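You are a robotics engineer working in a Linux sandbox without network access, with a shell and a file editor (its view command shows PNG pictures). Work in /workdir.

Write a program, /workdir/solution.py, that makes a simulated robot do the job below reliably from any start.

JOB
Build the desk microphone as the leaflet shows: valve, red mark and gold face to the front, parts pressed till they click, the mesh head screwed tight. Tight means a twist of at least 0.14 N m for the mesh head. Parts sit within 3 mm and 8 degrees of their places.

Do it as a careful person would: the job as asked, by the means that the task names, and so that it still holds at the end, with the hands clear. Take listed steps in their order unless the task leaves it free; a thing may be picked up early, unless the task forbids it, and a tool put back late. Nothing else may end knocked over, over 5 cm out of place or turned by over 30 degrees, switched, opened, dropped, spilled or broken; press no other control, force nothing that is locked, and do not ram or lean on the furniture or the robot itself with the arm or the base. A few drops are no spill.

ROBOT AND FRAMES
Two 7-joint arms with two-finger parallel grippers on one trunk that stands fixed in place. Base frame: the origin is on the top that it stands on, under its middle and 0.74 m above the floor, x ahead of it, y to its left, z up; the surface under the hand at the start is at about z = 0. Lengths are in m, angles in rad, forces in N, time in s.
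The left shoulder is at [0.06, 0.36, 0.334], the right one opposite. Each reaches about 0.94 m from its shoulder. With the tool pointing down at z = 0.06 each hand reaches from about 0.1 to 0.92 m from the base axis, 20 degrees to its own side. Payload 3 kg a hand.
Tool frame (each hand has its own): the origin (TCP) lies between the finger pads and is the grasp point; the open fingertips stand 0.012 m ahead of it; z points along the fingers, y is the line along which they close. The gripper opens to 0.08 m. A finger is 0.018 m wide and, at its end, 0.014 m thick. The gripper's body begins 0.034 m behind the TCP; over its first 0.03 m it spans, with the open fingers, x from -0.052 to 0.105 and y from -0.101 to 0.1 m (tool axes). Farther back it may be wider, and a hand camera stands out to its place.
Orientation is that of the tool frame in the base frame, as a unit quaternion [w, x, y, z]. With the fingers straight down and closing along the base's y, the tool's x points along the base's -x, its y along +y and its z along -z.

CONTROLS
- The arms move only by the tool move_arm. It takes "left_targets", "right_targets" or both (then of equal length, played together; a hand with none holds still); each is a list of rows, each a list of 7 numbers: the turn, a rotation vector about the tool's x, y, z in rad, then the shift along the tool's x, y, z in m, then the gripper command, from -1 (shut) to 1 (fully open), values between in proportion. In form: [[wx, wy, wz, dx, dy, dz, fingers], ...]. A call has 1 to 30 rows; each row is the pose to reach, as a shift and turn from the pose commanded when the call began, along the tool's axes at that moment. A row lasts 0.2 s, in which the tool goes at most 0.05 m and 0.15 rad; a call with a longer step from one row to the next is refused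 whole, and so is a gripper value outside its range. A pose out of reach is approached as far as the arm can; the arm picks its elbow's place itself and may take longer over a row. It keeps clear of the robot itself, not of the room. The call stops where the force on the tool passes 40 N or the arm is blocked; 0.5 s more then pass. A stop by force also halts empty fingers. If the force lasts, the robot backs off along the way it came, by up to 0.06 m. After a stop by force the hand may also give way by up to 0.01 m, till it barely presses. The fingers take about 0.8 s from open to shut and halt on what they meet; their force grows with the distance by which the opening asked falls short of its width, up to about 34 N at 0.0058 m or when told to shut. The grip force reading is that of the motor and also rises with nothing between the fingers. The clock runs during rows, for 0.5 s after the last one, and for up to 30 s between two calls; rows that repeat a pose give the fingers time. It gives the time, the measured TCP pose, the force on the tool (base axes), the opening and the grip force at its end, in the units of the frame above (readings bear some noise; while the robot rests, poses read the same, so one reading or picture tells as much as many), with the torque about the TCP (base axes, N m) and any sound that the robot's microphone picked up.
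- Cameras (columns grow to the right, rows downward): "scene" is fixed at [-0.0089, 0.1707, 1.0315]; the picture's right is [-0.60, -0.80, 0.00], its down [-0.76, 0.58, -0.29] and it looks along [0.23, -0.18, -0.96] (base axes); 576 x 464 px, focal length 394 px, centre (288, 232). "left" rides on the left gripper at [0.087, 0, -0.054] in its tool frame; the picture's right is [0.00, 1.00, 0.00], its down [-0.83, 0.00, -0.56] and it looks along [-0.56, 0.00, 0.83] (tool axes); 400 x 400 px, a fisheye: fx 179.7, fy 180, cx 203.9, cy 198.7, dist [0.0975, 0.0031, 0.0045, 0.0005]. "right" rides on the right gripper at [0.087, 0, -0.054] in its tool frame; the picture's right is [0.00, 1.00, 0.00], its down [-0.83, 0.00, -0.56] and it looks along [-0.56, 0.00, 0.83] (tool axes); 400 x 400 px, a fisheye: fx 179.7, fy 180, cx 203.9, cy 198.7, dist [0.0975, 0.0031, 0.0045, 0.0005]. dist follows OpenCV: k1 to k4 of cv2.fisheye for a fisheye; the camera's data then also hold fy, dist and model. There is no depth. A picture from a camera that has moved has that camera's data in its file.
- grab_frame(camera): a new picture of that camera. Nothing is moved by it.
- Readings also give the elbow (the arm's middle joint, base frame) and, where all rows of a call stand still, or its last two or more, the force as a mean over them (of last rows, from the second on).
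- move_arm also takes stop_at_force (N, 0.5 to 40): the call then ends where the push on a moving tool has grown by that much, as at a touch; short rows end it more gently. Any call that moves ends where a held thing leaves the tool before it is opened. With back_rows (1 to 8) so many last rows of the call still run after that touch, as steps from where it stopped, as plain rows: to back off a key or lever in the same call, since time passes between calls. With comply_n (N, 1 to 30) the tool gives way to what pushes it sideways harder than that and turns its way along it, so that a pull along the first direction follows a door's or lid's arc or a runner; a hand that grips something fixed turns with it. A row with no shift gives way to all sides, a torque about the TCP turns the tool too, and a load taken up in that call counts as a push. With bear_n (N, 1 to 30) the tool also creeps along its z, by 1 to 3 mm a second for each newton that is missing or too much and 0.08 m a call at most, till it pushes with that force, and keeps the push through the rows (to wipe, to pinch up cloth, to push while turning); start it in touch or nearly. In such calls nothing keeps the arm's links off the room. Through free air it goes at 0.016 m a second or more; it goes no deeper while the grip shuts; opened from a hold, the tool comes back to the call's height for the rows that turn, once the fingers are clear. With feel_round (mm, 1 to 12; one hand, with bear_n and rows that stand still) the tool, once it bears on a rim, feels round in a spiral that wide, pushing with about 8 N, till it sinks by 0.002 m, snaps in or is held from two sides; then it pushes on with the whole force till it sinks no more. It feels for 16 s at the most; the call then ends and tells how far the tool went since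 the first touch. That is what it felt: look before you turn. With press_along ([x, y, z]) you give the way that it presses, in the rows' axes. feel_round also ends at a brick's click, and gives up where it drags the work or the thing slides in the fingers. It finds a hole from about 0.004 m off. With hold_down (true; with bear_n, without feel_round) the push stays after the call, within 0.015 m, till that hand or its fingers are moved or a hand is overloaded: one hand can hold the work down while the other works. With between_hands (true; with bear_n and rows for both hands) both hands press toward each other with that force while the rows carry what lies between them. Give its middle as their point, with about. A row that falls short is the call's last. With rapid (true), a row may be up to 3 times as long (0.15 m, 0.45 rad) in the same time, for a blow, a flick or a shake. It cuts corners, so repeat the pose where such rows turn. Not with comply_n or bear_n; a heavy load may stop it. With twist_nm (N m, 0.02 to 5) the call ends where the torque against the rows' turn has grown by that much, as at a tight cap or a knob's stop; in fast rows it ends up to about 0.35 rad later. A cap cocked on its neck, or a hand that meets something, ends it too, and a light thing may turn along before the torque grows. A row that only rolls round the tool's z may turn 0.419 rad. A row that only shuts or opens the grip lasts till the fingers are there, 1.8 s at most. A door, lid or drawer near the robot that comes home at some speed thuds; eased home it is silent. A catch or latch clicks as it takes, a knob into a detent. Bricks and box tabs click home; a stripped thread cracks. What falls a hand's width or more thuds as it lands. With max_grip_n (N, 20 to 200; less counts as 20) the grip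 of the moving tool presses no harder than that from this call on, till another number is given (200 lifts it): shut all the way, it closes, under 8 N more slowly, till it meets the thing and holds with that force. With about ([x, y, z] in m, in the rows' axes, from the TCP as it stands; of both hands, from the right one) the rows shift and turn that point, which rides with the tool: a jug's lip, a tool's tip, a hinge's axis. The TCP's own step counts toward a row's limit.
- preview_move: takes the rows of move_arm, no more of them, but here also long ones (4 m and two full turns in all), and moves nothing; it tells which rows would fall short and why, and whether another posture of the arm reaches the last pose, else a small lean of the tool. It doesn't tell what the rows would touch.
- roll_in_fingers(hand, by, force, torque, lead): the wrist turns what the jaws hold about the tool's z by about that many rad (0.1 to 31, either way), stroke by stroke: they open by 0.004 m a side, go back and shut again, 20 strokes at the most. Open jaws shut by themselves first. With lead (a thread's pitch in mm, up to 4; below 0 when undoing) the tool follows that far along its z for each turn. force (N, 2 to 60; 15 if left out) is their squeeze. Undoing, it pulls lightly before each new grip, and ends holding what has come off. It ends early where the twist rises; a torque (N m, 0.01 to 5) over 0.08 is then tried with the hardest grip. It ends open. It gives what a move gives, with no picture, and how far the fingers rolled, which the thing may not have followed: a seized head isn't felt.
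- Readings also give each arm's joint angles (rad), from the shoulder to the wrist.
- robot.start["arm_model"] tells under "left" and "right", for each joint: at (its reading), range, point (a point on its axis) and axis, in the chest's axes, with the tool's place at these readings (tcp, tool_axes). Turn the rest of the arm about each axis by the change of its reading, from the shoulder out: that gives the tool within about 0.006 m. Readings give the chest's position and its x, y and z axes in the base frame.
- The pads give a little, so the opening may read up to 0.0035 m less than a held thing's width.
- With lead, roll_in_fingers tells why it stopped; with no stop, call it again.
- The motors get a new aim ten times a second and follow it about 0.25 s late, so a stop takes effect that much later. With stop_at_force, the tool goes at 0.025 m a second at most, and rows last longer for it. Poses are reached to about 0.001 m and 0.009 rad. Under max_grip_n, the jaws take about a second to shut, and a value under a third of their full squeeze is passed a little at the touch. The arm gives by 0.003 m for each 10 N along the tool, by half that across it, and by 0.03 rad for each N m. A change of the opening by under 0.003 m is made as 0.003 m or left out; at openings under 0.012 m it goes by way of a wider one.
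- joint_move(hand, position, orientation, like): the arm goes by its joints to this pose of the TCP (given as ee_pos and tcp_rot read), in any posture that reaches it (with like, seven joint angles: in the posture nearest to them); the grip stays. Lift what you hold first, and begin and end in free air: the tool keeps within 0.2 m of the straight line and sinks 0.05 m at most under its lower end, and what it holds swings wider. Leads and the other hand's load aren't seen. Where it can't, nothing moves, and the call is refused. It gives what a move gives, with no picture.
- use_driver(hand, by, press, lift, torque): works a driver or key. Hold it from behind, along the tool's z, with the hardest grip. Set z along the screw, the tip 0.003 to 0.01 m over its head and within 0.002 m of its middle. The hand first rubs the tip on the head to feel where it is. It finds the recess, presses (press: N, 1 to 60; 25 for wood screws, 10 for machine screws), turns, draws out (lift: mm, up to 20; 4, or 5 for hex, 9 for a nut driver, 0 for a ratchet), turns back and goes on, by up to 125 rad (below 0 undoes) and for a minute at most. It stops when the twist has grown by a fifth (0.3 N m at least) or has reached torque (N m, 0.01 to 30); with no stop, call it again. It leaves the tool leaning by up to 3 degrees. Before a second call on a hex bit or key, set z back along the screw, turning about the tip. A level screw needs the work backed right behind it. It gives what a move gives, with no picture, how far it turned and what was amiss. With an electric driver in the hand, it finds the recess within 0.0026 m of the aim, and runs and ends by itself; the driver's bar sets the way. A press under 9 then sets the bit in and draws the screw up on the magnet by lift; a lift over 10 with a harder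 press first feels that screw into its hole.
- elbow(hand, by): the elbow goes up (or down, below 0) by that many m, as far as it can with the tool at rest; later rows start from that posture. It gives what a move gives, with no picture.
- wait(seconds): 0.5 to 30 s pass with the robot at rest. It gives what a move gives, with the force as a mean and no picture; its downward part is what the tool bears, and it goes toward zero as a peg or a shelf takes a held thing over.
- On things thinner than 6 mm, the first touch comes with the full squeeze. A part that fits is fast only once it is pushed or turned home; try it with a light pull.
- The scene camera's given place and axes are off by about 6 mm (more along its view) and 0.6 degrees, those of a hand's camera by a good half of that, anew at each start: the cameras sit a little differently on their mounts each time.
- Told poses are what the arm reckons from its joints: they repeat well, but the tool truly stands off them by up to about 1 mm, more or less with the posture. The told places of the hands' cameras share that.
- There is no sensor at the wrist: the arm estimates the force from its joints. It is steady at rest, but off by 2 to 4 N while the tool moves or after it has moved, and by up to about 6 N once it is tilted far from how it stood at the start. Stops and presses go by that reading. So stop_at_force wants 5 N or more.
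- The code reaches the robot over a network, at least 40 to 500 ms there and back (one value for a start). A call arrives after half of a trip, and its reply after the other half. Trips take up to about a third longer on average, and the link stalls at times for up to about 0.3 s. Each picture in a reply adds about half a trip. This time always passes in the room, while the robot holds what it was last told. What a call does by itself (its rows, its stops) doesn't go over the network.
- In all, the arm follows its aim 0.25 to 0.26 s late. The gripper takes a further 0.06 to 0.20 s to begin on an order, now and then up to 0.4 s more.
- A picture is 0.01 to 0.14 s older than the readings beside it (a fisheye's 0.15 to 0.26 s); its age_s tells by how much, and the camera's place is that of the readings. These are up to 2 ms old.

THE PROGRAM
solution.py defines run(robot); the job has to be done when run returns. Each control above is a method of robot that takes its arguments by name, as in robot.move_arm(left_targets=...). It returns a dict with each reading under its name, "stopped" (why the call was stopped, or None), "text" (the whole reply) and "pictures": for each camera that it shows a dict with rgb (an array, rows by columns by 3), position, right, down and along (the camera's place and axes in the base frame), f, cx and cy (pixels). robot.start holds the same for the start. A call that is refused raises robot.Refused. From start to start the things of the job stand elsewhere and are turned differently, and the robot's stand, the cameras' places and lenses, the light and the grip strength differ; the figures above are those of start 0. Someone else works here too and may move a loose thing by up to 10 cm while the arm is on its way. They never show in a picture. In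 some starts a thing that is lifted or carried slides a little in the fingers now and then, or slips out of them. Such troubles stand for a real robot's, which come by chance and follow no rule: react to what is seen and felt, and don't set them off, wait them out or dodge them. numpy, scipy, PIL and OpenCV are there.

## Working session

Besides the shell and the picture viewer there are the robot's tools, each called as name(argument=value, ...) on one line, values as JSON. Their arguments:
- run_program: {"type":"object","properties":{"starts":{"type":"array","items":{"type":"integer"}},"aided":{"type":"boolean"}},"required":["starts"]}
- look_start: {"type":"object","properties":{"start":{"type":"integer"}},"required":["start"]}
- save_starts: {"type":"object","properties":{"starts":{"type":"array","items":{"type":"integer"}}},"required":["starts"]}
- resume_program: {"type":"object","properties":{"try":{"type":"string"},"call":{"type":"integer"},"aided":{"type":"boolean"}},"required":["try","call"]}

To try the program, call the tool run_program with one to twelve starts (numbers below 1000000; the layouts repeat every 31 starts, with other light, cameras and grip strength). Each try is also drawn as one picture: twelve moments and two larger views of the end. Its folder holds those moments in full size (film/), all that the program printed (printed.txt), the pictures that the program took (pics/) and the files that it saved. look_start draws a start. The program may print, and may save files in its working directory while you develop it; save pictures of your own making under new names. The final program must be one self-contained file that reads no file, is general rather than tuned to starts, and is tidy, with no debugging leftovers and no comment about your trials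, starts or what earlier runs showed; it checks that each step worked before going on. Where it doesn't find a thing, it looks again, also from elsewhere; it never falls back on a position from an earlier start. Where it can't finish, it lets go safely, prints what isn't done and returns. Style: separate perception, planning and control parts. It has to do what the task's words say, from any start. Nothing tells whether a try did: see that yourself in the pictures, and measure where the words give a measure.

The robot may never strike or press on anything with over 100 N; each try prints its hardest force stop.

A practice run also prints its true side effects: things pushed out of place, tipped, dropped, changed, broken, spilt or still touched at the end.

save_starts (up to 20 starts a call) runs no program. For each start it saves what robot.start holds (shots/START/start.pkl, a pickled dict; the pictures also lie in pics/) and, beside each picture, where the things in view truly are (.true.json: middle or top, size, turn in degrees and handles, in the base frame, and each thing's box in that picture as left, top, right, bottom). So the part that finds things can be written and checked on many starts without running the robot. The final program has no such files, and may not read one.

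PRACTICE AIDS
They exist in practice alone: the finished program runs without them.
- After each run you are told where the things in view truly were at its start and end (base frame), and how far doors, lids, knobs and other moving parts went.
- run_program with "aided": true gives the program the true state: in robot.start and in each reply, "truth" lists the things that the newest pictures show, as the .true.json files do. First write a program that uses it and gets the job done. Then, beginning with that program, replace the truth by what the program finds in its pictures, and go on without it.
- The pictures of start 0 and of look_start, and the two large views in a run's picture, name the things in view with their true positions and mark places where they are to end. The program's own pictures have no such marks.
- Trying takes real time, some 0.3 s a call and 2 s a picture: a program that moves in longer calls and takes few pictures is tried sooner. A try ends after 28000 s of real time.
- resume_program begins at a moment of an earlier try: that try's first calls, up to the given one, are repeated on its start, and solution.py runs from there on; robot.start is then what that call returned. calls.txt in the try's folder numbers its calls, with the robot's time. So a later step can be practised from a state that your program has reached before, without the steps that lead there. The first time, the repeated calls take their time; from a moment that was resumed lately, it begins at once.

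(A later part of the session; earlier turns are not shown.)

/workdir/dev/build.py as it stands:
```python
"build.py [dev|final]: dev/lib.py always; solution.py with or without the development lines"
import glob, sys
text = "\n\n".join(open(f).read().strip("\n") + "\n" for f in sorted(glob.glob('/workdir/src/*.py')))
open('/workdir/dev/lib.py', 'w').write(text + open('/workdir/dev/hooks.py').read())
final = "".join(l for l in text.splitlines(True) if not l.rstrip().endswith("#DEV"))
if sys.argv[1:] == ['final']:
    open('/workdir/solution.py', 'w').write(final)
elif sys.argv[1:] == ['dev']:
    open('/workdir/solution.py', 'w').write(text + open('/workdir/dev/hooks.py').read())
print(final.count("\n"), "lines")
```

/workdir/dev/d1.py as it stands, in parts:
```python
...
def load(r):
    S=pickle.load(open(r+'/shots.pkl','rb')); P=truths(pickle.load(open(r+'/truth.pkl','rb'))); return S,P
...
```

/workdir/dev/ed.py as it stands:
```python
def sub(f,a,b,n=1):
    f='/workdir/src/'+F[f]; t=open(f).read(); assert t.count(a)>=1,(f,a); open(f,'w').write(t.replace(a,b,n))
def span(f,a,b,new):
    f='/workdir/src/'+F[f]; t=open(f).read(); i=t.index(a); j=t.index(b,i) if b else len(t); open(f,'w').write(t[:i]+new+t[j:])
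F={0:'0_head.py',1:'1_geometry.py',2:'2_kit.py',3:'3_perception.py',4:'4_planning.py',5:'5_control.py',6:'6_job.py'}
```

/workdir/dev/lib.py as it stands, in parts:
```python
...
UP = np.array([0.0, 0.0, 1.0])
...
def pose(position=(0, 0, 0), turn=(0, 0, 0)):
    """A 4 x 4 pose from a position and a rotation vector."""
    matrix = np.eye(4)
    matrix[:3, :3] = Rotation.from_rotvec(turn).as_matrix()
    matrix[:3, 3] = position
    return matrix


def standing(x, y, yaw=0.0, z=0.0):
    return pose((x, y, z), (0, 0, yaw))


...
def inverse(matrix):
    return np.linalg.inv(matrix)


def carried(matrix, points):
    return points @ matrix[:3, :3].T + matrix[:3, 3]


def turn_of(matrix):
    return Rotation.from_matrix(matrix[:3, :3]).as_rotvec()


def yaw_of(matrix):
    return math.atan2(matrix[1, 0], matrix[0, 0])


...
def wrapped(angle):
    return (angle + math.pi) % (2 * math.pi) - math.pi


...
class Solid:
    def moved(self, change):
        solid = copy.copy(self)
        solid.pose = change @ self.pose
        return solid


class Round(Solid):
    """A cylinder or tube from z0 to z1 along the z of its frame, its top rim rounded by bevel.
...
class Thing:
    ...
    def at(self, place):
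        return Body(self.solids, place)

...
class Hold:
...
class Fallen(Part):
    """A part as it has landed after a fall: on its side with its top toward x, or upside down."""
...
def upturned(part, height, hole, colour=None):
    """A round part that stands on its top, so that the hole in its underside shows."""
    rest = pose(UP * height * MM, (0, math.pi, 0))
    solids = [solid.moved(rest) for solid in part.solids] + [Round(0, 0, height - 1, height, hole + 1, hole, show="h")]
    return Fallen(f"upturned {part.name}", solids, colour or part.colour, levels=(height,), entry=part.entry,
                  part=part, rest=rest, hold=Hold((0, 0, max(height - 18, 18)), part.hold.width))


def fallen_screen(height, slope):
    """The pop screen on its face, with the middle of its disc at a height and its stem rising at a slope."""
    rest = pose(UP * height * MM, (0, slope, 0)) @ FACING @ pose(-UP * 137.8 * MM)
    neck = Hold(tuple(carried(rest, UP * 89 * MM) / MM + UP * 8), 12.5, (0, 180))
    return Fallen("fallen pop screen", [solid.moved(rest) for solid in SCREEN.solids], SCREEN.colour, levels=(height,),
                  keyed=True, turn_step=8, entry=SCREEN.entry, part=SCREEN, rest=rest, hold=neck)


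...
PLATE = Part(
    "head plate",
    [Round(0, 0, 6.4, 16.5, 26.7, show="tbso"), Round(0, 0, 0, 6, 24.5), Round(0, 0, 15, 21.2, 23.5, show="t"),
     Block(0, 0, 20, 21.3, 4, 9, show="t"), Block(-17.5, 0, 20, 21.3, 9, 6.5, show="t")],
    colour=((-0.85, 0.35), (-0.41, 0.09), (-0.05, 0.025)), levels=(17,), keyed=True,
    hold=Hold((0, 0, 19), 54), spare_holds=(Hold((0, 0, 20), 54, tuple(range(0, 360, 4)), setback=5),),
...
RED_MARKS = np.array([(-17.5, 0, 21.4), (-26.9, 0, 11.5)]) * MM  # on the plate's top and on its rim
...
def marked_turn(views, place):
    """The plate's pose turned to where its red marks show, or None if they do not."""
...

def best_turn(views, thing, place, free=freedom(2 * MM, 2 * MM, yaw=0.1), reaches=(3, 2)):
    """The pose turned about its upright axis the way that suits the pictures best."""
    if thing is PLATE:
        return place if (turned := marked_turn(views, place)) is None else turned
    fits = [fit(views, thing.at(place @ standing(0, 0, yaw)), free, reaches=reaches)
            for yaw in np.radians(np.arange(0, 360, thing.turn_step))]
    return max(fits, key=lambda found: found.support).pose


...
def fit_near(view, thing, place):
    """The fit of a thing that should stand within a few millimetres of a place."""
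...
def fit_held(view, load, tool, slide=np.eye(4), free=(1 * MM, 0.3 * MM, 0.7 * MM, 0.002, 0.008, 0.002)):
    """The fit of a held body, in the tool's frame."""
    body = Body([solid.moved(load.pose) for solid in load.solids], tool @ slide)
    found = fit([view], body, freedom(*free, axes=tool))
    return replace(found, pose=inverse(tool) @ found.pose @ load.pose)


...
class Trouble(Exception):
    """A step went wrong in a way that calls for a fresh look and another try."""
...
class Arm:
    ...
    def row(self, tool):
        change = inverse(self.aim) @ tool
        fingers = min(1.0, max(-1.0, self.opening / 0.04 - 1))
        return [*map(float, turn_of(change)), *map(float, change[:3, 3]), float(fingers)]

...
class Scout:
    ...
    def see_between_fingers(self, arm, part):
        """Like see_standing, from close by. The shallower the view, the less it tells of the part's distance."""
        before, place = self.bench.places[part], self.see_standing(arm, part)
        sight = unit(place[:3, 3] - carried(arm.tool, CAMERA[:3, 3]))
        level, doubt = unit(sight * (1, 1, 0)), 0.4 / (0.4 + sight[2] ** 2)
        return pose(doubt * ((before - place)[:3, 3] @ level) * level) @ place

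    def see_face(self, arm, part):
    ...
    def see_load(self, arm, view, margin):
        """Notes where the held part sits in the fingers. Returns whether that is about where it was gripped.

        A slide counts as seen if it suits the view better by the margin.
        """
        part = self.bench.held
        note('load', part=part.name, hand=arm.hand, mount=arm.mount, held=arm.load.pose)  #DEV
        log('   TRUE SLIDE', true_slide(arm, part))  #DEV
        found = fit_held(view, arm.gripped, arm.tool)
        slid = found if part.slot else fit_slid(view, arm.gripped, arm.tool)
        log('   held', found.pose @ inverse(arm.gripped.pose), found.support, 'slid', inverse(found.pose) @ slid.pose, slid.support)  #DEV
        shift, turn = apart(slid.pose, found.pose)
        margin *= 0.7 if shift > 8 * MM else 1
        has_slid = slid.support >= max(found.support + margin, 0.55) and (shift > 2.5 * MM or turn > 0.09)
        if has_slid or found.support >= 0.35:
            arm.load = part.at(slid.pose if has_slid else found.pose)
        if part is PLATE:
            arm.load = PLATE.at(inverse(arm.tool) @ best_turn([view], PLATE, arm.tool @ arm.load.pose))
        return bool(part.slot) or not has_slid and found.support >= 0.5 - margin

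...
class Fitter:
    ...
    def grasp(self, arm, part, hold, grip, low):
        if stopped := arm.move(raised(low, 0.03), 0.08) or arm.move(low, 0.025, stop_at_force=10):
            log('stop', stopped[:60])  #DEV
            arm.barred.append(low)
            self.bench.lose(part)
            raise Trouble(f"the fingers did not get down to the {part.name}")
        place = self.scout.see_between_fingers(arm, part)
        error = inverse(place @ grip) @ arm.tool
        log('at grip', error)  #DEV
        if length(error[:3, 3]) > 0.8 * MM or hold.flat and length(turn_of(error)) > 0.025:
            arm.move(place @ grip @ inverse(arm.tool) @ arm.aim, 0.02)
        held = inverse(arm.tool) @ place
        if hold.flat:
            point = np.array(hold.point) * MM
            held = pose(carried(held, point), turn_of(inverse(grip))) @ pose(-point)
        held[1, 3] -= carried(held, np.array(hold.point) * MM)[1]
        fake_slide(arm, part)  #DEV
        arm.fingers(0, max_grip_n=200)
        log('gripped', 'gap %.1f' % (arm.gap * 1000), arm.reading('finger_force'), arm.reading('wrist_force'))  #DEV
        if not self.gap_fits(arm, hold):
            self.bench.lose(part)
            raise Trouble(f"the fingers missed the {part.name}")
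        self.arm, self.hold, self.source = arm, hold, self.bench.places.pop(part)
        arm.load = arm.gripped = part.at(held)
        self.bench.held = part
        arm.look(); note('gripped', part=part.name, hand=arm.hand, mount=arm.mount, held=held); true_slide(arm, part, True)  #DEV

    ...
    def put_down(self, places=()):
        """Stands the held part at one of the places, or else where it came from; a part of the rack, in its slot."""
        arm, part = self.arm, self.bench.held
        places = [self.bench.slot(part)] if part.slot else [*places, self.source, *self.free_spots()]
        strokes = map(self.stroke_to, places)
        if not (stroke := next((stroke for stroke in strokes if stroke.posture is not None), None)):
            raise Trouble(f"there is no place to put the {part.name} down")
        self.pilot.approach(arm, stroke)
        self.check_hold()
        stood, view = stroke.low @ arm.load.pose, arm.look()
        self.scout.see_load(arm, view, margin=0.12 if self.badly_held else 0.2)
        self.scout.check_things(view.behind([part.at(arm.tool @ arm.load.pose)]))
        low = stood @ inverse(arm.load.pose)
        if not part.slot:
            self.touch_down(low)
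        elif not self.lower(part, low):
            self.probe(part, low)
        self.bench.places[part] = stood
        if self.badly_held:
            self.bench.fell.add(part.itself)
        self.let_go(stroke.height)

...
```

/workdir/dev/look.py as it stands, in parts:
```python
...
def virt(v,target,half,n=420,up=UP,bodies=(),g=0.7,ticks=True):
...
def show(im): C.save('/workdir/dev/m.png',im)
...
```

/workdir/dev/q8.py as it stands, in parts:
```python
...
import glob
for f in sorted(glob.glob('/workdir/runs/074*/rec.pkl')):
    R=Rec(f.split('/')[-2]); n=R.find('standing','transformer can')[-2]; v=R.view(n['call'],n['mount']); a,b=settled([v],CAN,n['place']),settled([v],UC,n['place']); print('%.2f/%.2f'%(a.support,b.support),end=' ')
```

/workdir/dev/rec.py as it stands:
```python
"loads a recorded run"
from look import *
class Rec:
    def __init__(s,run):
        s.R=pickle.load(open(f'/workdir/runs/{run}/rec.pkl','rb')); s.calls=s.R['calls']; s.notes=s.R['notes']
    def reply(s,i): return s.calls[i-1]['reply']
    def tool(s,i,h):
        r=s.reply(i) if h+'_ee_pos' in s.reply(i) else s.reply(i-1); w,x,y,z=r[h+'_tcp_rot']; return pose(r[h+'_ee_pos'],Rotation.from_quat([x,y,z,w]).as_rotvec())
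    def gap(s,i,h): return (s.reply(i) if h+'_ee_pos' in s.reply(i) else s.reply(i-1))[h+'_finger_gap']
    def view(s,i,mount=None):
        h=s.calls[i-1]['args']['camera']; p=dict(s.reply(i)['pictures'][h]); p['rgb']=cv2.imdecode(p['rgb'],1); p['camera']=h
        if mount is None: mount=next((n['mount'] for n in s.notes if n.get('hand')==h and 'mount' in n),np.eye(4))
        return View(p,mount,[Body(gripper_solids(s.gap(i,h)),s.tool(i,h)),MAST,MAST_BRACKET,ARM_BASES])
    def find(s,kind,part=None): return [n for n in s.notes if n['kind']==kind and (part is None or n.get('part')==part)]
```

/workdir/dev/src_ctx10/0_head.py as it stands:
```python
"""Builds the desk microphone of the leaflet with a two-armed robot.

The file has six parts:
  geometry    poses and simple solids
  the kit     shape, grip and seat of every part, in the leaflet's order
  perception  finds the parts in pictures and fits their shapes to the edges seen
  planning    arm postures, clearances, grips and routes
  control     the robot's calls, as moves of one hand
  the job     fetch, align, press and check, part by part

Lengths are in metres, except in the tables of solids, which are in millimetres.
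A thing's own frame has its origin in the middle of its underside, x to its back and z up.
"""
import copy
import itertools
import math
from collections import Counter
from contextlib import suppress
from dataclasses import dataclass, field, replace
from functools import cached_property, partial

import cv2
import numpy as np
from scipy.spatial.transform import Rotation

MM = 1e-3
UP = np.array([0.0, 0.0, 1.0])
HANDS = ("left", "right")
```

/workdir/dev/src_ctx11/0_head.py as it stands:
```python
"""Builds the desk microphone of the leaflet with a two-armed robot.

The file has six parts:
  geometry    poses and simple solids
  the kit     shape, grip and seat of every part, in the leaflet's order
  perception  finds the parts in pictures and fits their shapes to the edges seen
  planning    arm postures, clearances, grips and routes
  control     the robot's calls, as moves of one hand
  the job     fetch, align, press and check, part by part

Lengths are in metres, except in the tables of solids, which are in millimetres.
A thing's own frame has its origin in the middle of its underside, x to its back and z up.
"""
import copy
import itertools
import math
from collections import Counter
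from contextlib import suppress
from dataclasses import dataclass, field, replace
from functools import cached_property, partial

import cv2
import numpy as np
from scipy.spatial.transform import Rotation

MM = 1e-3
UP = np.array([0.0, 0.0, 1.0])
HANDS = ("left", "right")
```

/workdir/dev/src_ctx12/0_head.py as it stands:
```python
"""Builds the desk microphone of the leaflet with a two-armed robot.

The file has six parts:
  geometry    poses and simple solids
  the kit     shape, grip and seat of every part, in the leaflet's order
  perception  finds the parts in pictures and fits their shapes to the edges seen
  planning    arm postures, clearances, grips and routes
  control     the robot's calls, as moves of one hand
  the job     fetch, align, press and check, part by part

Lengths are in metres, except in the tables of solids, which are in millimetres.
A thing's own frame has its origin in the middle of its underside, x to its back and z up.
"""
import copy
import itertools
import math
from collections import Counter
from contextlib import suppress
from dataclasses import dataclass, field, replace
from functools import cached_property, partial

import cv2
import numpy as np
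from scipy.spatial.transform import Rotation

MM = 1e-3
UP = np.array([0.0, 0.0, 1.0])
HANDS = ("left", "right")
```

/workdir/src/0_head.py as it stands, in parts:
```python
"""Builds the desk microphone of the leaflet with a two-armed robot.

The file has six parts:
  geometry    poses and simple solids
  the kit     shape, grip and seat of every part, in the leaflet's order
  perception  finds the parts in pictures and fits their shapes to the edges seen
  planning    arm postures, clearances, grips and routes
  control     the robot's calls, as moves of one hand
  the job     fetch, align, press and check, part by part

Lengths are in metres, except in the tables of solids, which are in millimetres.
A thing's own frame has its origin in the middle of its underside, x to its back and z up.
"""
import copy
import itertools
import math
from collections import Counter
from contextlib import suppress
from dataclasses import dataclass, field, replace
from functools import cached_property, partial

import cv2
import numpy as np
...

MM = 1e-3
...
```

run_program(starts=[138,143,145,146,144], aided=true)

```text
start 138: the program ran to its end; ended at 551 s after 314 calls; force stops 0; side effects: none; picture: runs/075_start138/film.png
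truly, at the start (base frame, m): microphone foot middle [0.236, -0.081, 0.025], turned -88.0 degrees; damper ring middle [0.134, 0.077, 0.005], turned -62.0 degrees; green amplifier board middle [0.32, -0.21, 0.036], turned -90.0 degrees; body sleeve middle [0.112, 0.165, 0.035], turned -68.0 degrees; transformer can middle [0.347, 0.025, 0.016], turned -106.0 degrees; microphone frame middle [0.093, -0.09, 0.041], turned -65.0 degrees; glass valve middle [0.315, -0.275, 0.038], turned -90.0 degrees; head plate middle [0.202, -0.273, 0.011], turned -96.0 degrees; gold capsule middle [0.315, -0.33, 0.037], turned -90.0 degrees; mesh head middle [0.213, 0.172, 0.032], turned -118.0 degrees; cream knob middle [0.309, 0.082, 0.009], turned -121.0 degrees; cream knob middle [0.358, 0.182, 0.009], turned -98.0 degrees; pop screen middle [0.315, -0.405, 0.091], turned -90.0 degrees; microphone leaflet middle [0.552, -0.066, 0.133], turned -104.0 degrees
truly, at the end (base frame, m): microphone foot middle [0.236, -0.081, 0.025], turned -88.0 degrees; damper ring middle [0.134, 0.077, 0.005], turned -62.0 degrees; green amplifier board middle [0.32, -0.21, 0.036], turned -90.0 degrees; body sleeve middle [0.112, 0.165, 0.035], turned -68.0 degrees; transformer can middle [0.38, 0.003, 0.016], turned -46.0 degrees; microphone frame middle [0.093, -0.09, 0.041], turned -65.0 degrees; glass valve middle [0.315, -0.275, 0.038], turned -90.0 degrees; head plate middle [0.202, -0.273, 0.011], turned -96.0 degrees; mesh head middle [0.245, 0.178, 0.032], turned -171.0 degrees; cream knob middle [0.309, 0.082, 0.009], turned -121.0 degrees; cream knob middle [0.358, 0.182, 0.009], turned -98.0 degrees; torn woofer middle [0.255, 0.443, 0.035], turned -90.0 degrees; microphone leaflet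 middle [0.552, -0.066, 0.133], turned -104.0 degrees

start 143: the program ran to its end; ended at 631 s after 356 calls; force stops 0; side effects: none; picture: runs/075_start143/film.png
truly, at the start (base frame, m): microphone foot middle [0.302, -0.034, 0.025], turned -91.0 degrees; damper ring middle [0.171, -0.014, 0.005], turned -122.0 degrees; green amplifier board middle [0.32, -0.21, 0.036], turned -90.0 degrees; body sleeve middle [0.101, 0.136, 0.035], turned -127.0 degrees; transformer can middle [0.332, 0.115, 0.016], turned -92.0 degrees; microphone frame middle [0.206, -0.208, 0.041], turned -79.0 degrees; glass valve middle [0.315, -0.275, 0.038], turned -90.0 degrees; head plate middle [0.109, -0.211, 0.011], turned -61.0 degrees; gold capsule middle [0.315, -0.33, 0.037], turned -90.0 degrees; mesh head middle [0.238, 0.178, 0.032], turned -94.0 degrees; cream knob middle [0.375, 0.16, 0.009], turned -119.0 degrees; cream knob middle [0.353, 0.226, 0.009], turned -99.0 degrees; pop screen middle [0.315, -0.405, 0.091], turned -90.0 degrees; microphone leaflet middle [0.568, 0.134, 0.133], turned -89.0 degrees
truly, at the end (base frame, m): microphone foot middle [0.302, -0.034, 0.025], turned -91.0 degrees; damper ring middle [0.171, -0.014, 0.005], turned -122.0 degrees; green amplifier board middle [0.32, -0.21, 0.036], turned -90.0 degrees; body sleeve middle [0.101, 0.136, 0.035], turned -127.0 degrees; transformer can middle [0.402, -0.161, 0.016], turned -76.0 degrees; microphone frame middle [0.206, -0.208, 0.041], turned -79.0 degrees; glass valve middle [0.315, -0.275, 0.038], turned -90.0 degrees; head plate middle [0.109, -0.211, 0.011], turned -61.0 degrees; gold capsule middle [0.315, -0.33, 0.037], turned -90.0 degrees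; mesh head middle [0.246, 0.157, 0.032], turned 143.0 degrees; cream knob middle [0.375, 0.16, 0.009], turned -119.0 degrees; cream knob middle [0.353, 0.226, 0.009], turned -99.0 degrees; pop screen middle [0.315, -0.405, 0.091], turned -90.0 degrees; microphone leaflet middle [0.568, 0.134, 0.133], turned -89.0 degrees; torn woofer middle [0.255, 0.443, 0.035], turned -90.0 degrees

start 145: the program ran to its end; ended at 457 s after 259 calls; force stops 0; side effects: none; picture: runs/075_start145/film.png
truly, at the start (base frame, m): microphone foot middle [0.219, -0.074, 0.025], turned -99.0 degrees; damper ring middle [0.24, 0.057, 0.005], turned -90.0 degrees; green amplifier board middle [0.32, -0.21, 0.036], turned -90.0 degrees; body sleeve middle [0.102, 0.19, 0.035], turned -105.0 degrees; transformer can middle [0.361, 0.052, 0.016], turned -115.0 degrees; microphone frame middle [0.194, -0.212, 0.041], turned -56.0 degrees; glass valve middle [0.315, -0.275, 0.038], turned -90.0 degrees; head plate middle [0.234, -0.325, 0.011], turned -62.0 degrees; gold capsule middle [0.315, -0.33, 0.037], turned -90.0 degrees; mesh head middle [0.201, 0.185, 0.032], turned -79.0 degrees; cream knob middle [0.309, 0.051, 0.009], turned -106.0 degrees; cream knob middle [0.272, 0.163, 0.009], turned -125.0 degrees; pop screen middle [0.315, -0.405, 0.091], turned -90.0 degrees; microphone leaflet middle [0.548, -0.016, 0.133], turned -103.0 degrees
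truly, at the end (base frame, m): microphone foot middle [0.219, -0.074, 0.025], turned -99.0 degrees; damper ring middle [0.24, 0.057, 0.005], turned -90.0 degrees; body sleeve middle [0.102, 0.19, 0.035], turned -105.0 degrees; transformer can middle [0.378, 0.108, 0.016], turned -60.0 degrees; microphone frame middle [0.194, -0.212, 0.041], turned -56.0 degrees; head plate middle [0.234, -0.325, 0.011], turned -62.0 degrees; mesh head middle [0.368, 0.178, 0.032], turned 79.0 degrees; cream knob middle [0.309, 0.051, 0.009], turned -106.0 degrees; cream knob middle [0.272, 0.163, 0.009], turned -125.0 degrees; microphone leaflet middle [0.548, -0.016, 0.133], turned -103.0 degrees; torn woofer middle [0.255, 0.443, 0.035], turned -90.0 degrees
Trying again: the upturned transformer can has slid in the fingers.
Trying again: the upturned transformer can does not get down to the bench.
Trying again: there is no place to put the upturned transformer can down.
Trying again: there is no place to put the upturned transformer can down.

start 146: the program ran to its end; ended at 550 s after 315 calls; force stops 0; side effects: none; picture: runs/075_start146/film.png
truly, at the start (base frame, m): microphone foot middle [0.302, -0.056, 0.025], turned -94.0 degrees; damper ring middle [0.138, -0.026, 0.005], turned -121.0 degrees; green amplifier board middle [0.32, -0.21, 0.036], turned -90.0 degrees; body sleeve middle [0.203, 0.293, 0.035], turned -115.0 degrees; transformer can middle [0.416, 0.052, 0.016], turned -104.0 degrees; microphone frame middle [0.118, -0.185, 0.041], turned -118.0 degrees; glass valve middle [0.315, -0.275, 0.038], turned -90.0 degrees; head plate middle [0.195, -0.286, 0.011], turned -110.0 degrees; gold capsule middle [0.315, -0.33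, 0.037], turned -90.0 degrees; mesh head middle [0.179, 0.201, 0.032], turned -72.0 degrees; cream knob middle [0.322, 0.069, 0.009], turned -101.0 degrees; cream knob middle [0.356, 0.242, 0.009], turned -110.0 degrees; pop screen middle [0.315, -0.405, 0.091], turned -90.0 degrees; microphone leaflet middle [0.584, 0.027, 0.133], turned -88.0 degrees
truly, at the end (base frame, m): microphone foot middle [0.302, -0.056, 0.025], turned -94.0 degrees; damper ring middle [0.138, -0.026, 0.005], turned -121.0 degrees; green amplifier board middle [0.32, -0.21, 0.036], turned -90.0 degrees; body sleeve middle [0.203, 0.293, 0.035], turned -115.0 degrees; transformer can middle [0.187, 0.093, 0.016], turned 165.0 degrees; microphone frame middle [0.118, -0.185, 0.041], turned -118.0 degrees; glass valve middle [0.315, -0.275, 0.038], turned -90.0 degrees; head plate middle [0.195, -0.286, 0.011], turned -110.0 degrees; mesh head middle [0.262, 0.179, 0.032], turned -89.0 degrees; cream knob middle [0.322, 0.069, 0.009], turned -101.0 degrees; cream knob middle [0.356, 0.242, 0.009], turned -110.0 degrees; torn woofer middle [0.255, 0.443, 0.035], turned -90.0 degrees; microphone leaflet middle [0.584, 0.027, 0.133], turned -88.0 degrees

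start 144: the program ran to its end; ended at 715 s after 330 calls; force stops 0; side effects: none; picture: runs/075_start144/film.png
truly, at the start (base frame, m): microphone foot middle [0.239, -0.06, 0.025], turned -74.0 degrees; damper ring middle [0.186, 0.08, 0.005], turned -92.0 degrees; green amplifier board middle [0.32, -0.21, 0.036], turned -90.0 degrees; body sleeve middle [0.143, 0.203, 0.035], turned -99.0 degrees; transformer can middle [0.332, 0.064, 0.016], turned -86.0 degrees; microphone frame middle [0.131, -0.197, 0.041], turned -82.0 degrees; glass valve middle [0.315, -0.275, 0.038], turned -90.0 degrees; head plate middle [0.263, -0.326, 0.011], turned -90.0 degrees; gold capsule middle [0.315, -0.33, 0.037], turned -90.0 degrees; mesh head middle [0.228, 0.173, 0.032], turned -120.0 degrees; cream knob middle [0.267, 0.1, 0.009], turned -100.0 degrees; cream knob middle [0.176, 0.261, 0.009], turned -84.0 degrees; pop screen middle [0.315, -0.405, 0.091], turned -90.0 degrees; microphone leaflet middle [0.545, 0.046, 0.133], turned -87.0 degrees
truly, at the end (base frame, m): microphone foot middle [0.239, -0.06, 0.025], turned -74.0 degrees; damper ring middle [0.186, 0.08, 0.005], turned -92.0 degrees; green amplifier board middle [0.32, -0.21, 0.036], turned -90.0 degrees; body sleeve middle [0.143, 0.203, 0.035], turned -99.0 degrees; transformer can middle [0.36, 0.068, 0.016], turned -47.0 degrees; microphone frame middle [0.131, -0.197, 0.041], turned -82.0 degrees; glass valve middle [0.315, -0.275, 0.038], turned -90.0 degrees; head plate middle [0.263, -0.326, 0.011], turned -90.0 degrees; gold capsule middle [0.315, -0.33, 0.037], turned -90.0 degrees; mesh head middle [0.264, 0.2, 0.032], turned -118.0 degrees; cream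 knob middle [0.267, 0.1, 0.009], turned -100.0 degrees; cream knob middle [0.176, 0.261, 0.009], turned -84.0 degrees; pop screen middle [0.315, -0.405, 0.091], turned -90.0 degrees; microphone leaflet middle [0.545, 0.046, 0.133], turned -87.0 degrees; torn woofer middle [0.255, 0.443, 0.035], turned -90.0 degrees
Trying again: the upturned transformer can has slid in the fingers.
```

```bash
cd /workdir; for r in 138 143 144 145 146; do echo "== $r"; dev/L 075_start$r 135 | sed -n '/upturn/,$p' | grep -E -- '-----|FAKE|TROUBLE|GAVE|down |righting|Trace|Error' | cut -d' ' -f2,4- | tr '\n' ';' | sed 's/transformer //g; s/mesh //g' | cut -c1-1100; echo; done; dev/L 075_start145 150 | sed -n '/recover trans/,/upturn mesh/p' | head -40
```

```text
== 138
59 ----- upturn can;59 righting 5.50;76 down -1.1;87 FAKE lying fallen can [([0.4, 0.063, 0.015], 90)];87 righting 5.80;185 0.1;187 recover can;0 is ['upturned can'] [([0.38, 0.002, 0.016], 180)];0 5.55;254 -0.2;0 is ['fallen can'] [([0.378, -0.056, 0.015], 90)];0 8.24;305 0.2;0 is ['can'] [([0.38, 0.003, 0.016], 0)];0 upturn head;0 3.92;370 0.5;0 lying fallen head [([0.242, 0.183, 0.027], 90)];0 3.07;418 -0.9;421 recover head;0 is ['upturned head'] [([0.244, 0.178, 0.032], 180)];0 3.82;481 -1.5;0 is ['fallen head'] [([0.251, 0.179, 0.027], 90)];0 2.80;534 -1.8;0 is ['head'] [([0.245, 0.178, 0.032], 0)];

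== 143
60 ----- upturn can;60 righting 5.93;78 down 1.9;91 FAKE lying fallen can [([0.4, -0.163, 0.015], 90)];91 righting 2.59;182 -0.6;184 recover can;0 is ['upturned can'] [([0.414, -0.173, 0.016], 180)];0 5.68;246 3.1;0 is ['fallen can'] [([0.408, -0.162, 0.015], 90)];0 inf;322 0.0;0 is ['fallen can'] [([0.179, -0.138, 0.015], 90)];0 8.13;391 0.1;0 is ['can'] [([0.402, -0.161, 0.016], 0)];0 upturn head;0 3.69;443 0.8;0 lying fallen head [([0.281, 0.12, 0.027], 90)];0 2.55;501 -0.1;504 recover head;0 is ['upturned head'] [([0.282, 0.123, 0.032], 180)];0 3.75;564 -0.7;0 is ['fallen head'] [([0.298, 0.119, 0.027], 90)];0 2.76;615 0.8;0 is ['head'] [([0.246, 0.157, 0.032], 0)];

== 144
62 ----- upturn can;62 righting 5.67;81 down -0.1;92 FAKE lying fallen can [([0.344, 0.237, 0.015], 90)];92 righting 5.76;230 -1.1;233 recover can;0 is ['upturned can'] [([0.36, 0.061, 0.016], 180)];0 5.55;0 the upturned can has slid in the fingers;301 1.5;304 is ['upturned can'] [([0.361, 0.062, 0.016], 180)];304 5.56;355 0.2;0 is ['fallen can'] [([0.342, 0.239, 0.015], 90)];0 5.76;415 0.9;0 is ['can'] [([0.36, 0.068, 0.016], 0)];0 upturn head;0 3.94;482 -0.7;0 lying fallen head [([0.261, 0.199, 0.027], 90)];0 2.84;554 -0.7;557 recover head;0 is ['upturned head'] [([0.264, 0.199, 0.032], 180)];0 3.93;627 -1.7;0 is ['fallen head'] [([0.266, 0.204, 0.027], 90)];0 2.81;695 -0.2;0 is ['head'] [([0.264, 0.2, 0.032], 0)];

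== 145
56 ----- upturn can;56 righting 5.38;75 down -0.4;86 FAKE lying fallen can [([0.385, 0.236, 0.015], 90)];86 righting 5.87;175 -0.6;177 recover can;0 is ['upturned can'] [([0.381, 0.12, 0.016], 180)];0 5.50;0 the upturned can has slid in the fingers;230 13.8;231 the upturned can does not get down to the bench;231 there is no place to put the upturned can down;231 there is no place to put the upturned can down;231 UP Trouble('there is no place to put the upturned can down');231 there is no place to put the upturned can down;231 there is no place to put the upturned can down;237 upturn head;237 3.92;276 25.6;0 lying upturned head [([0.358, 0.159, 0.032], 180)];0 3.80;327 30.4;330 recover head;0 is ['fallen head'] [([0.441, 0.177, 0.027], 90)];0 3.00;384 3.5;0 is ['upturned head'] [([0.38, 0.235, 0.032], 180)];0 3.77;443 29.9;0 is ['head'] [([0.368, 0.178, 0.032], 0)];

== 146
62 ----- upturn can;62 righting 5.60;78 down -0.5;89 FAKE lying fallen can [([0.303, 0.159, 0.015], 90)];89 righting 6.01;184 -0.2;187 recover can;0 is ['upturned can'] [([0.302, 0.159, 0.016], 180)];0 5.38;252 0.2;0 is ['fallen can'] [([0.302, 0.161, 0.015], 90)];0 3.31;309 0.1;0 is ['can'] [([0.187, 0.093, 0.016], 0)];0 upturn head;0 3.84;361 -0.7;0 lying fallen head [([0.26, 0.183, 0.027], 90)];0 3.21;413 -1.4;416 recover head;0 is ['upturned head'] [([0.264, 0.179, 0.032], 180)];0 3.81;478 -2.1;0 is ['fallen head'] [([0.266, 0.18, 0.027], 90)];0 3.19;533 -2.6;0 is ['head'] [([0.262, 0.179, 0.032], 0)];

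104 177 ----- recover transformer can
111 0 search upturned transformer can [380.3 120.6 0.] [0. 0. 0.] 0.89 0.81 1
114 0 search upturned transformer can [380.1 120.5 0.] [0. 0. 0.] 0.93 0.80 2
114 0 FAKE is ['upturned transformer can'] [([0.381, 0.12, 0.016], 180)]
114 0 righting 5.50
114 0 plan upturned transformer can right cost 5.50 pitch -50 [1. 1. -0. 1.1 -0. 1.9 -0.1] slack 5
118 0 check upturned transformer can [380.5 120. 0.] [0. 0. 0.] 0.57 12
122 0 check upturned transformer can [380.8 119.9 0.] [0. 0. 0.] 0.62 19
122 0 at grip [-0.1 0.3 0.1] [-0. 0. 0.2]
123 216 gripped gap 28.8 33.40 [0.0, -0.5, 2.0]
129 0 TRUE SLIDE None
129 0 held [-0.3 -0.1 -0.4] [-0. 0. -0.] 0.43 slid [-1.5 -2.6 -5.4] [-4. 2.3 -0.] 0.77
129 0 TROUBLE the upturned transformer can has slid in the fingers
132 0 TRUE SLIDE None
132 0 held [-0.3 -0.1 -0.5] [-0. 0. -0.] 0.50 slid [4.5 8. 1.5] [16.5 -9.6 0.] 0.73
134 230 down 13.8
135 231 TROUBLE the upturned transformer can does not get down to the bench
135 231 TROUBLE there is no place to put the upturned transformer can down
135 231 TROUBLE there is no place to put the upturned transformer can down
135 231 GAVE UP Trouble('there is no place to put the upturned transformer can down')
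135 231 TROUBLE there is no place to put the upturned transformer can down
135 231 TROUBLE there is no place to put the upturned transformer can down
136 234 ~ move_arm STOP 9 (right hand): 
138 237 ----- upturn mesh head
```

```bash
cd /workdir/dev && cat > e3.py <<'E'
from ed import *
span(2,'''    solids = [solid.moved(rest) for solid in part.solids] + [Round(0, 0, height - 1''','''def fallen_screen''','''    underside = Round(0, 0, height - 1, height, part.hold.width / 2, hole, show="th")
    return Fallen(f"upturned {part.name}", [solid.moved(rest) for solid in part.solids] + [underside],
                  colour or part.colour, levels=(height,), entry=part.entry, part=part, rest=rest,
                  hold=Hold((0, 0, max(height - 18, 18)), part.hold.width))


''')
sub(6,'''            raise Trouble(f"there is no place to put the {part.name} down")
''','''            arm.load = arm.gripped
            raise Trouble(f"there is no place to put the {part.name} down")
''')
E
python e3.py; cd ..; python dev/build.py; dev/L 074_start137 150 | sed -n '/fit the head plate/,/fit the gold/p' | cut -c1-140; python - <<'E'
import sys,glob,pickle,numpy as np
out=[]
for f in sorted(glob.glob('/workdir/runs/0[67]*/rec.pkl')):
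    R=pickle.load(open(f,'rb')); N=[n for n in R['notes'] if n['kind']=='after' and n['part']=='head plate']
    if not N: continue
    def rel(i):
        T={t['name']:t for t in R['calls'][i-1]['reply'].get('truth') or []}
        return T['head plate']['yaw']-T['microphone foot']['yaw'] if 'head plate' in T and 'microphone foot' in T else None
    M=[n for n in R['notes'] if n['kind']=='mark']
    out.append((f.split('/')[-2][2:].replace('_start','_'),rel(N[-1]['call']),rel(M[-1]['call']) if M else None))
print(*['%s:%s>%s'%o for o in out])
E
```

```text
2419 lines
295 0 ----- fit the head plate
295 0 plan head plate left cost 4.62 pitch 25 [0.9 0.7 0.5 1.8 0.1 0.5 -1.3] slack 1
303 0 check head plate [184.8 -321.3 0.] [0. 0. -35.1] 0.78 105
303 0 redness 1.51
307 0 check head plate [184.8 -321.6 0.] [0. 0. -33.8] 0.70 137
307 0 redness 0.11
307 0 at grip [-0. 0. -0.5] [0.2 -0. -0.1]
308 458 gripped gap 52.2 36.50 [1.6, 1.4, 0.6]
314 0 TRUE SLIDE [0.6 -0.6 0.2] tilt 0
314 0 held [0.1 0. 0.3] [0. 0.2 -0.] 0.75 slid [-0. -0.3 -0.] [-0.1 0. 0.] 0.78
314 0 redness 0.00
317 0 TRUE SLIDE [0.3 -0.2 -0.1] tilt 0
317 0 held [-0.6 0.1 0.3] [0. 0.1 -0.] 0.70 slid [-0.1 -0.3 -0.] [-0.1 0. 0.] 0.72
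317 0 redness 0.00
319 477 ~ move_arm STOP 18 (left hand): 
319 477 down -0.0
321 479 plan head plate left cost 2.61 pitch 0 [1.3 0.4 0. 2.1 -0. 0.6 0.2] slack 5
325 0 check head plate [180.5 -200.6 0.] [-0. -0. 7.3] 0.87 104
325 0 redness 1.88
329 0 check head plate [180.2 -199.6 0.] [-0. -0. 9.4] 0.72 144
329 0 redness 1.89
329 0 at grip [-0.3 -0. -0.4] [0. -0.2 0.5]
330 493 gripped gap 52.8 37.50 [-0.2, -0.6, -0.5]
336 0 TRUE SLIDE [-0.3 0.7 -0.1] tilt 0
336 0 held [-0.3 -0.1 0.3] [0. -0.6 -0.] 0.76 slid [0.2 -0.8 -0.4] [-0.9 -0.2 0.] 0.79
336 0 redness 1.36
340 0 TRUE SLIDE [0.6 0.4 0.9] tilt 1
340 0 held [-0.1 -0.3 0.3] [0. -0.5 -0.] 0.71 slid [0.1 -0.7 -0.4] [-0.6 -0.2 -0.] 0.74
340 0 redness 1.49
340 0 check foot [291.7 -40.8 0.] [0. 0. 6.2] 0.90 62
340 0 base body sleeve [-0.8 -0.3 0.] [0. 0. 0.] 0.74 90
344 0 TRUE SLIDE [0.3 0.5 1.] tilt 1
344 0 held [0.5 -0.3 0.4] [0. -0.4 -0.] 0.72 slid [0.1 -0.5 -0.3] [-0.3 -0.1 0.] 0.75
344 0 redness 1.53
344 0 check foot [291.7 -40.5 0.] [0. 0. 6.3] 0.89 70
344 0 base body sleeve [-0.7 -0.5 0.] [0. 0. 0.] 0.91 74
346 518 before [-0.6 0.4 0.2] [0.2 0.2 0.1]
348 521 ~ move_arm STOP 7 (left hand): 
348 521 touch 1.0 [2.4, -0.4, 1.0] [0.509 0.451]
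353 526 ~ move_arm heard: snap
353 526 press 0.8:2,1,7 0.7:1,2,11 0.7:1,4,14 0.6:2,4,17 -0.4:-1,4,18
358 0 after [0.1 -0.1 -0.4] [0. 0. -0.4] 0.79 93
358 0 ----- fit the gold capsule
0_106:-2.0>-2.0 0_109:-1.0>-1.0 0_110:1.0>None 0_111:-2.0>-2.0 0_112:-1.0>-1.0 0_114:-1.0>-1.0 0_115:-1.0>-2.0 3_110:0.0>0.0 3_119:-1.0>-1.0 3_120:-2.0>-2.0 3_121:0.0>0.0 3_123:-1.0>-1.0 3_128:1.0>1.0 5_118:-2.0>None 5_122:-2.0>-2.0 5_133:0.0>0.0 5_135:2.0>2.0 5_136:-3.0>-3.0 6_116:0.0>0.0 6_117:-3.0>-3.0 6_122:-2.0>-2.0 6_124:0.0>0.0 6_125:-1.0>None 6_126:0.0>0.0 6_127:-1.0>-1.0 6_129:0.0>0.0 6_130:0.0>0.0 6_132:0.0>0.0 4_137:-5.0>None 4_138:-3.0>-3.0 4_139:0.0>0.0 4_140:1.0>1.0 4_141:0.0>0.0 4_142:-1.0>None 4_143:-2.0>-3.0 4_144:1.0>-1.0 4_145:0.0>0.0 4_146:-2.0>-2.0
```

```bash
cd /workdir/dev && cat > q9.py <<'E'
from rec import *
import glob
rows=[]; ims=[]
for f in sorted(glob.glob('/workdir/runs/06[56]*/rec.pkl')+glob.glob('/workdir/runs/074*/rec.pkl')):
    run=f.split('/')[-2]; R=Rec(run); G=R.find('gripped','head plate')
    if not G: continue
    g=G[-1]; S=[n for n in R.find('standing','head plate') if n['call']<g['call']][-2:]; Ld=[n for n in R.find('load','head plate') if n['call']>g['call']][:3]
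    e=[]
    for n in S+Ld:
        i=n['call']; ts=[t for t in R.reply(i).get('truth') or [] if t['name']=='head plate']
        v=R.view(i,n['mount'])
        P=fit_near(v,PLATE,n['place']).pose if n['kind']=='standing' else R.tool(i,n['hand'])@fit_held(v,PLATE.at(g['held']),R.tool(i,n['hand'])).pose
        T=marked_turn([v],P)
        e.append(np.nan if T is None or not ts else math.degrees(wrapped(yaw_of(T)-math.radians(ts[0]['yaw']+90))))
        if run[-3:] in('137','117','140') and n in (S[0],Ld[-1]) and T is not None: ims.append(virt(v,carried(T,UP*0.018),0.035,200,bodies=[carried(T,RED_MARKS)]))
    head=math.degrees(yaw_of(inverse(g['held'])))
    if len(e)==5: rows.append(e); print(run[-3:],np.array(e).round(1),'%.0f'%head,end=' | ')
r=np.array(rows); print('\n',np.nanmean(r,0).round(2),np.nanstd(r,0).round(2)); m=np.nanmean(r[:,[0,4]],1); print(m.mean(),m.std(),np.abs(m).max())
show(row(ims))
E
python q9.py
```

```text
118 [1.7 nan nan nan nan] 45 | 122 [0.9 nan nan nan nan] 90 | 132 [-0.2  nan  nan  nan  nan] 90 | 133 [ 0.5  1.2 -0.2  0.6  0.8] 120 | 135 [2.2 nan nan nan nan] 60 | 136 [0.6 2.8 2.5 2.4 2.7] 45 | 116 [-0.1  0.1  0.2  0.7  0.4] 165 | 117 [1.6 3.3 4.6 3.8 3.4] 90 | 122 [1.6 nan nan nan nan] 90 | 124 [ 0.4  2.5 -0.1  0.3  0.6] 28 | 125 [0.8 1.7 nan 0.9 0.8] 30 | 126 [ 1.   0.3  1.8 -0.   1.2] 166 | 127 [1.5 nan nan 1.  nan] 60 | 129 [ 0.7 -0.3 -0.2  0.3  0.1] 151 | 130 [-0.3  nan  nan  nan  nan] 30 | 132 [-0.6  nan  nan  nan  nan] 90 | 137 [1.1 1.7 5.1 4.2 4.7] 104 | 138 [0.2 1.9 nan nan nan] 43 | 139 [0.4 0.8 0.4 0.3 0.5] 165 | 140 [ 0.3  0.8 -0.6 -0.5 -1.4] 15 | 141 [ 0.4  0.2  0.1  0.4 -0.2] -165 | 142 [-0. nan nan nan nan] 75 | 143 [0.2 nan nan 2.1 3.1] 15 | 144 [-0.7  nan  nan -0.6 -0.7] 1 | 145 [-0.4 -0.5 -2.   nan  nan] -15 | 146 [0.4 nan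 nan nan nan] 75 | 
 [0.55 1.17 0.97 1.06 1.15] [0.74 1.14 2.03 1.4  1.66]
0.7218803787193184 0.9786130429868602 2.912216993793285
```

View /workdir/dev/m.png

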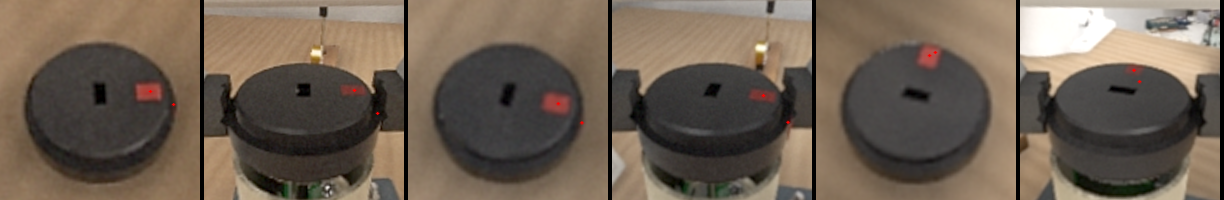

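```bash
cd /workdir/dev && cat > e4.py <<'E'
from ed import *
sub(3,'''def best_turn(views''','''def steadied(place, before):
    """The plate's pose with its earlier turn, unless that has clearly changed: shallow views tell it badly."""
    yaw = turn_of(inverse(place) @ before)[2]
    return place @ standing(0, 0, yaw) if abs(yaw) < 0.11 else place


def best_turn(views''')
sub(6,'''        return pose(doubt * ((before - place)[:3, 3] @ level) * level) @ place
''','''        place = pose(doubt * ((before - place)[:3, 3] @ level) * level) @ place
        return steadied(place, before) if part is PLATE else place
''')
sub(6,'''            arm.load = PLATE.at(inverse(arm.tool) @ best_turn([view], PLATE, arm.tool @ arm.load.pose))
''','''            turned = inverse(arm.tool) @ best_turn([view], PLATE, arm.tool @ arm.load.pose)
            arm.load = PLATE.at(steadied(turned, arm.gripped.pose))
''')
E
python e4.py; cd ..; python dev/build.py dev
```

```text
2427 lines
```

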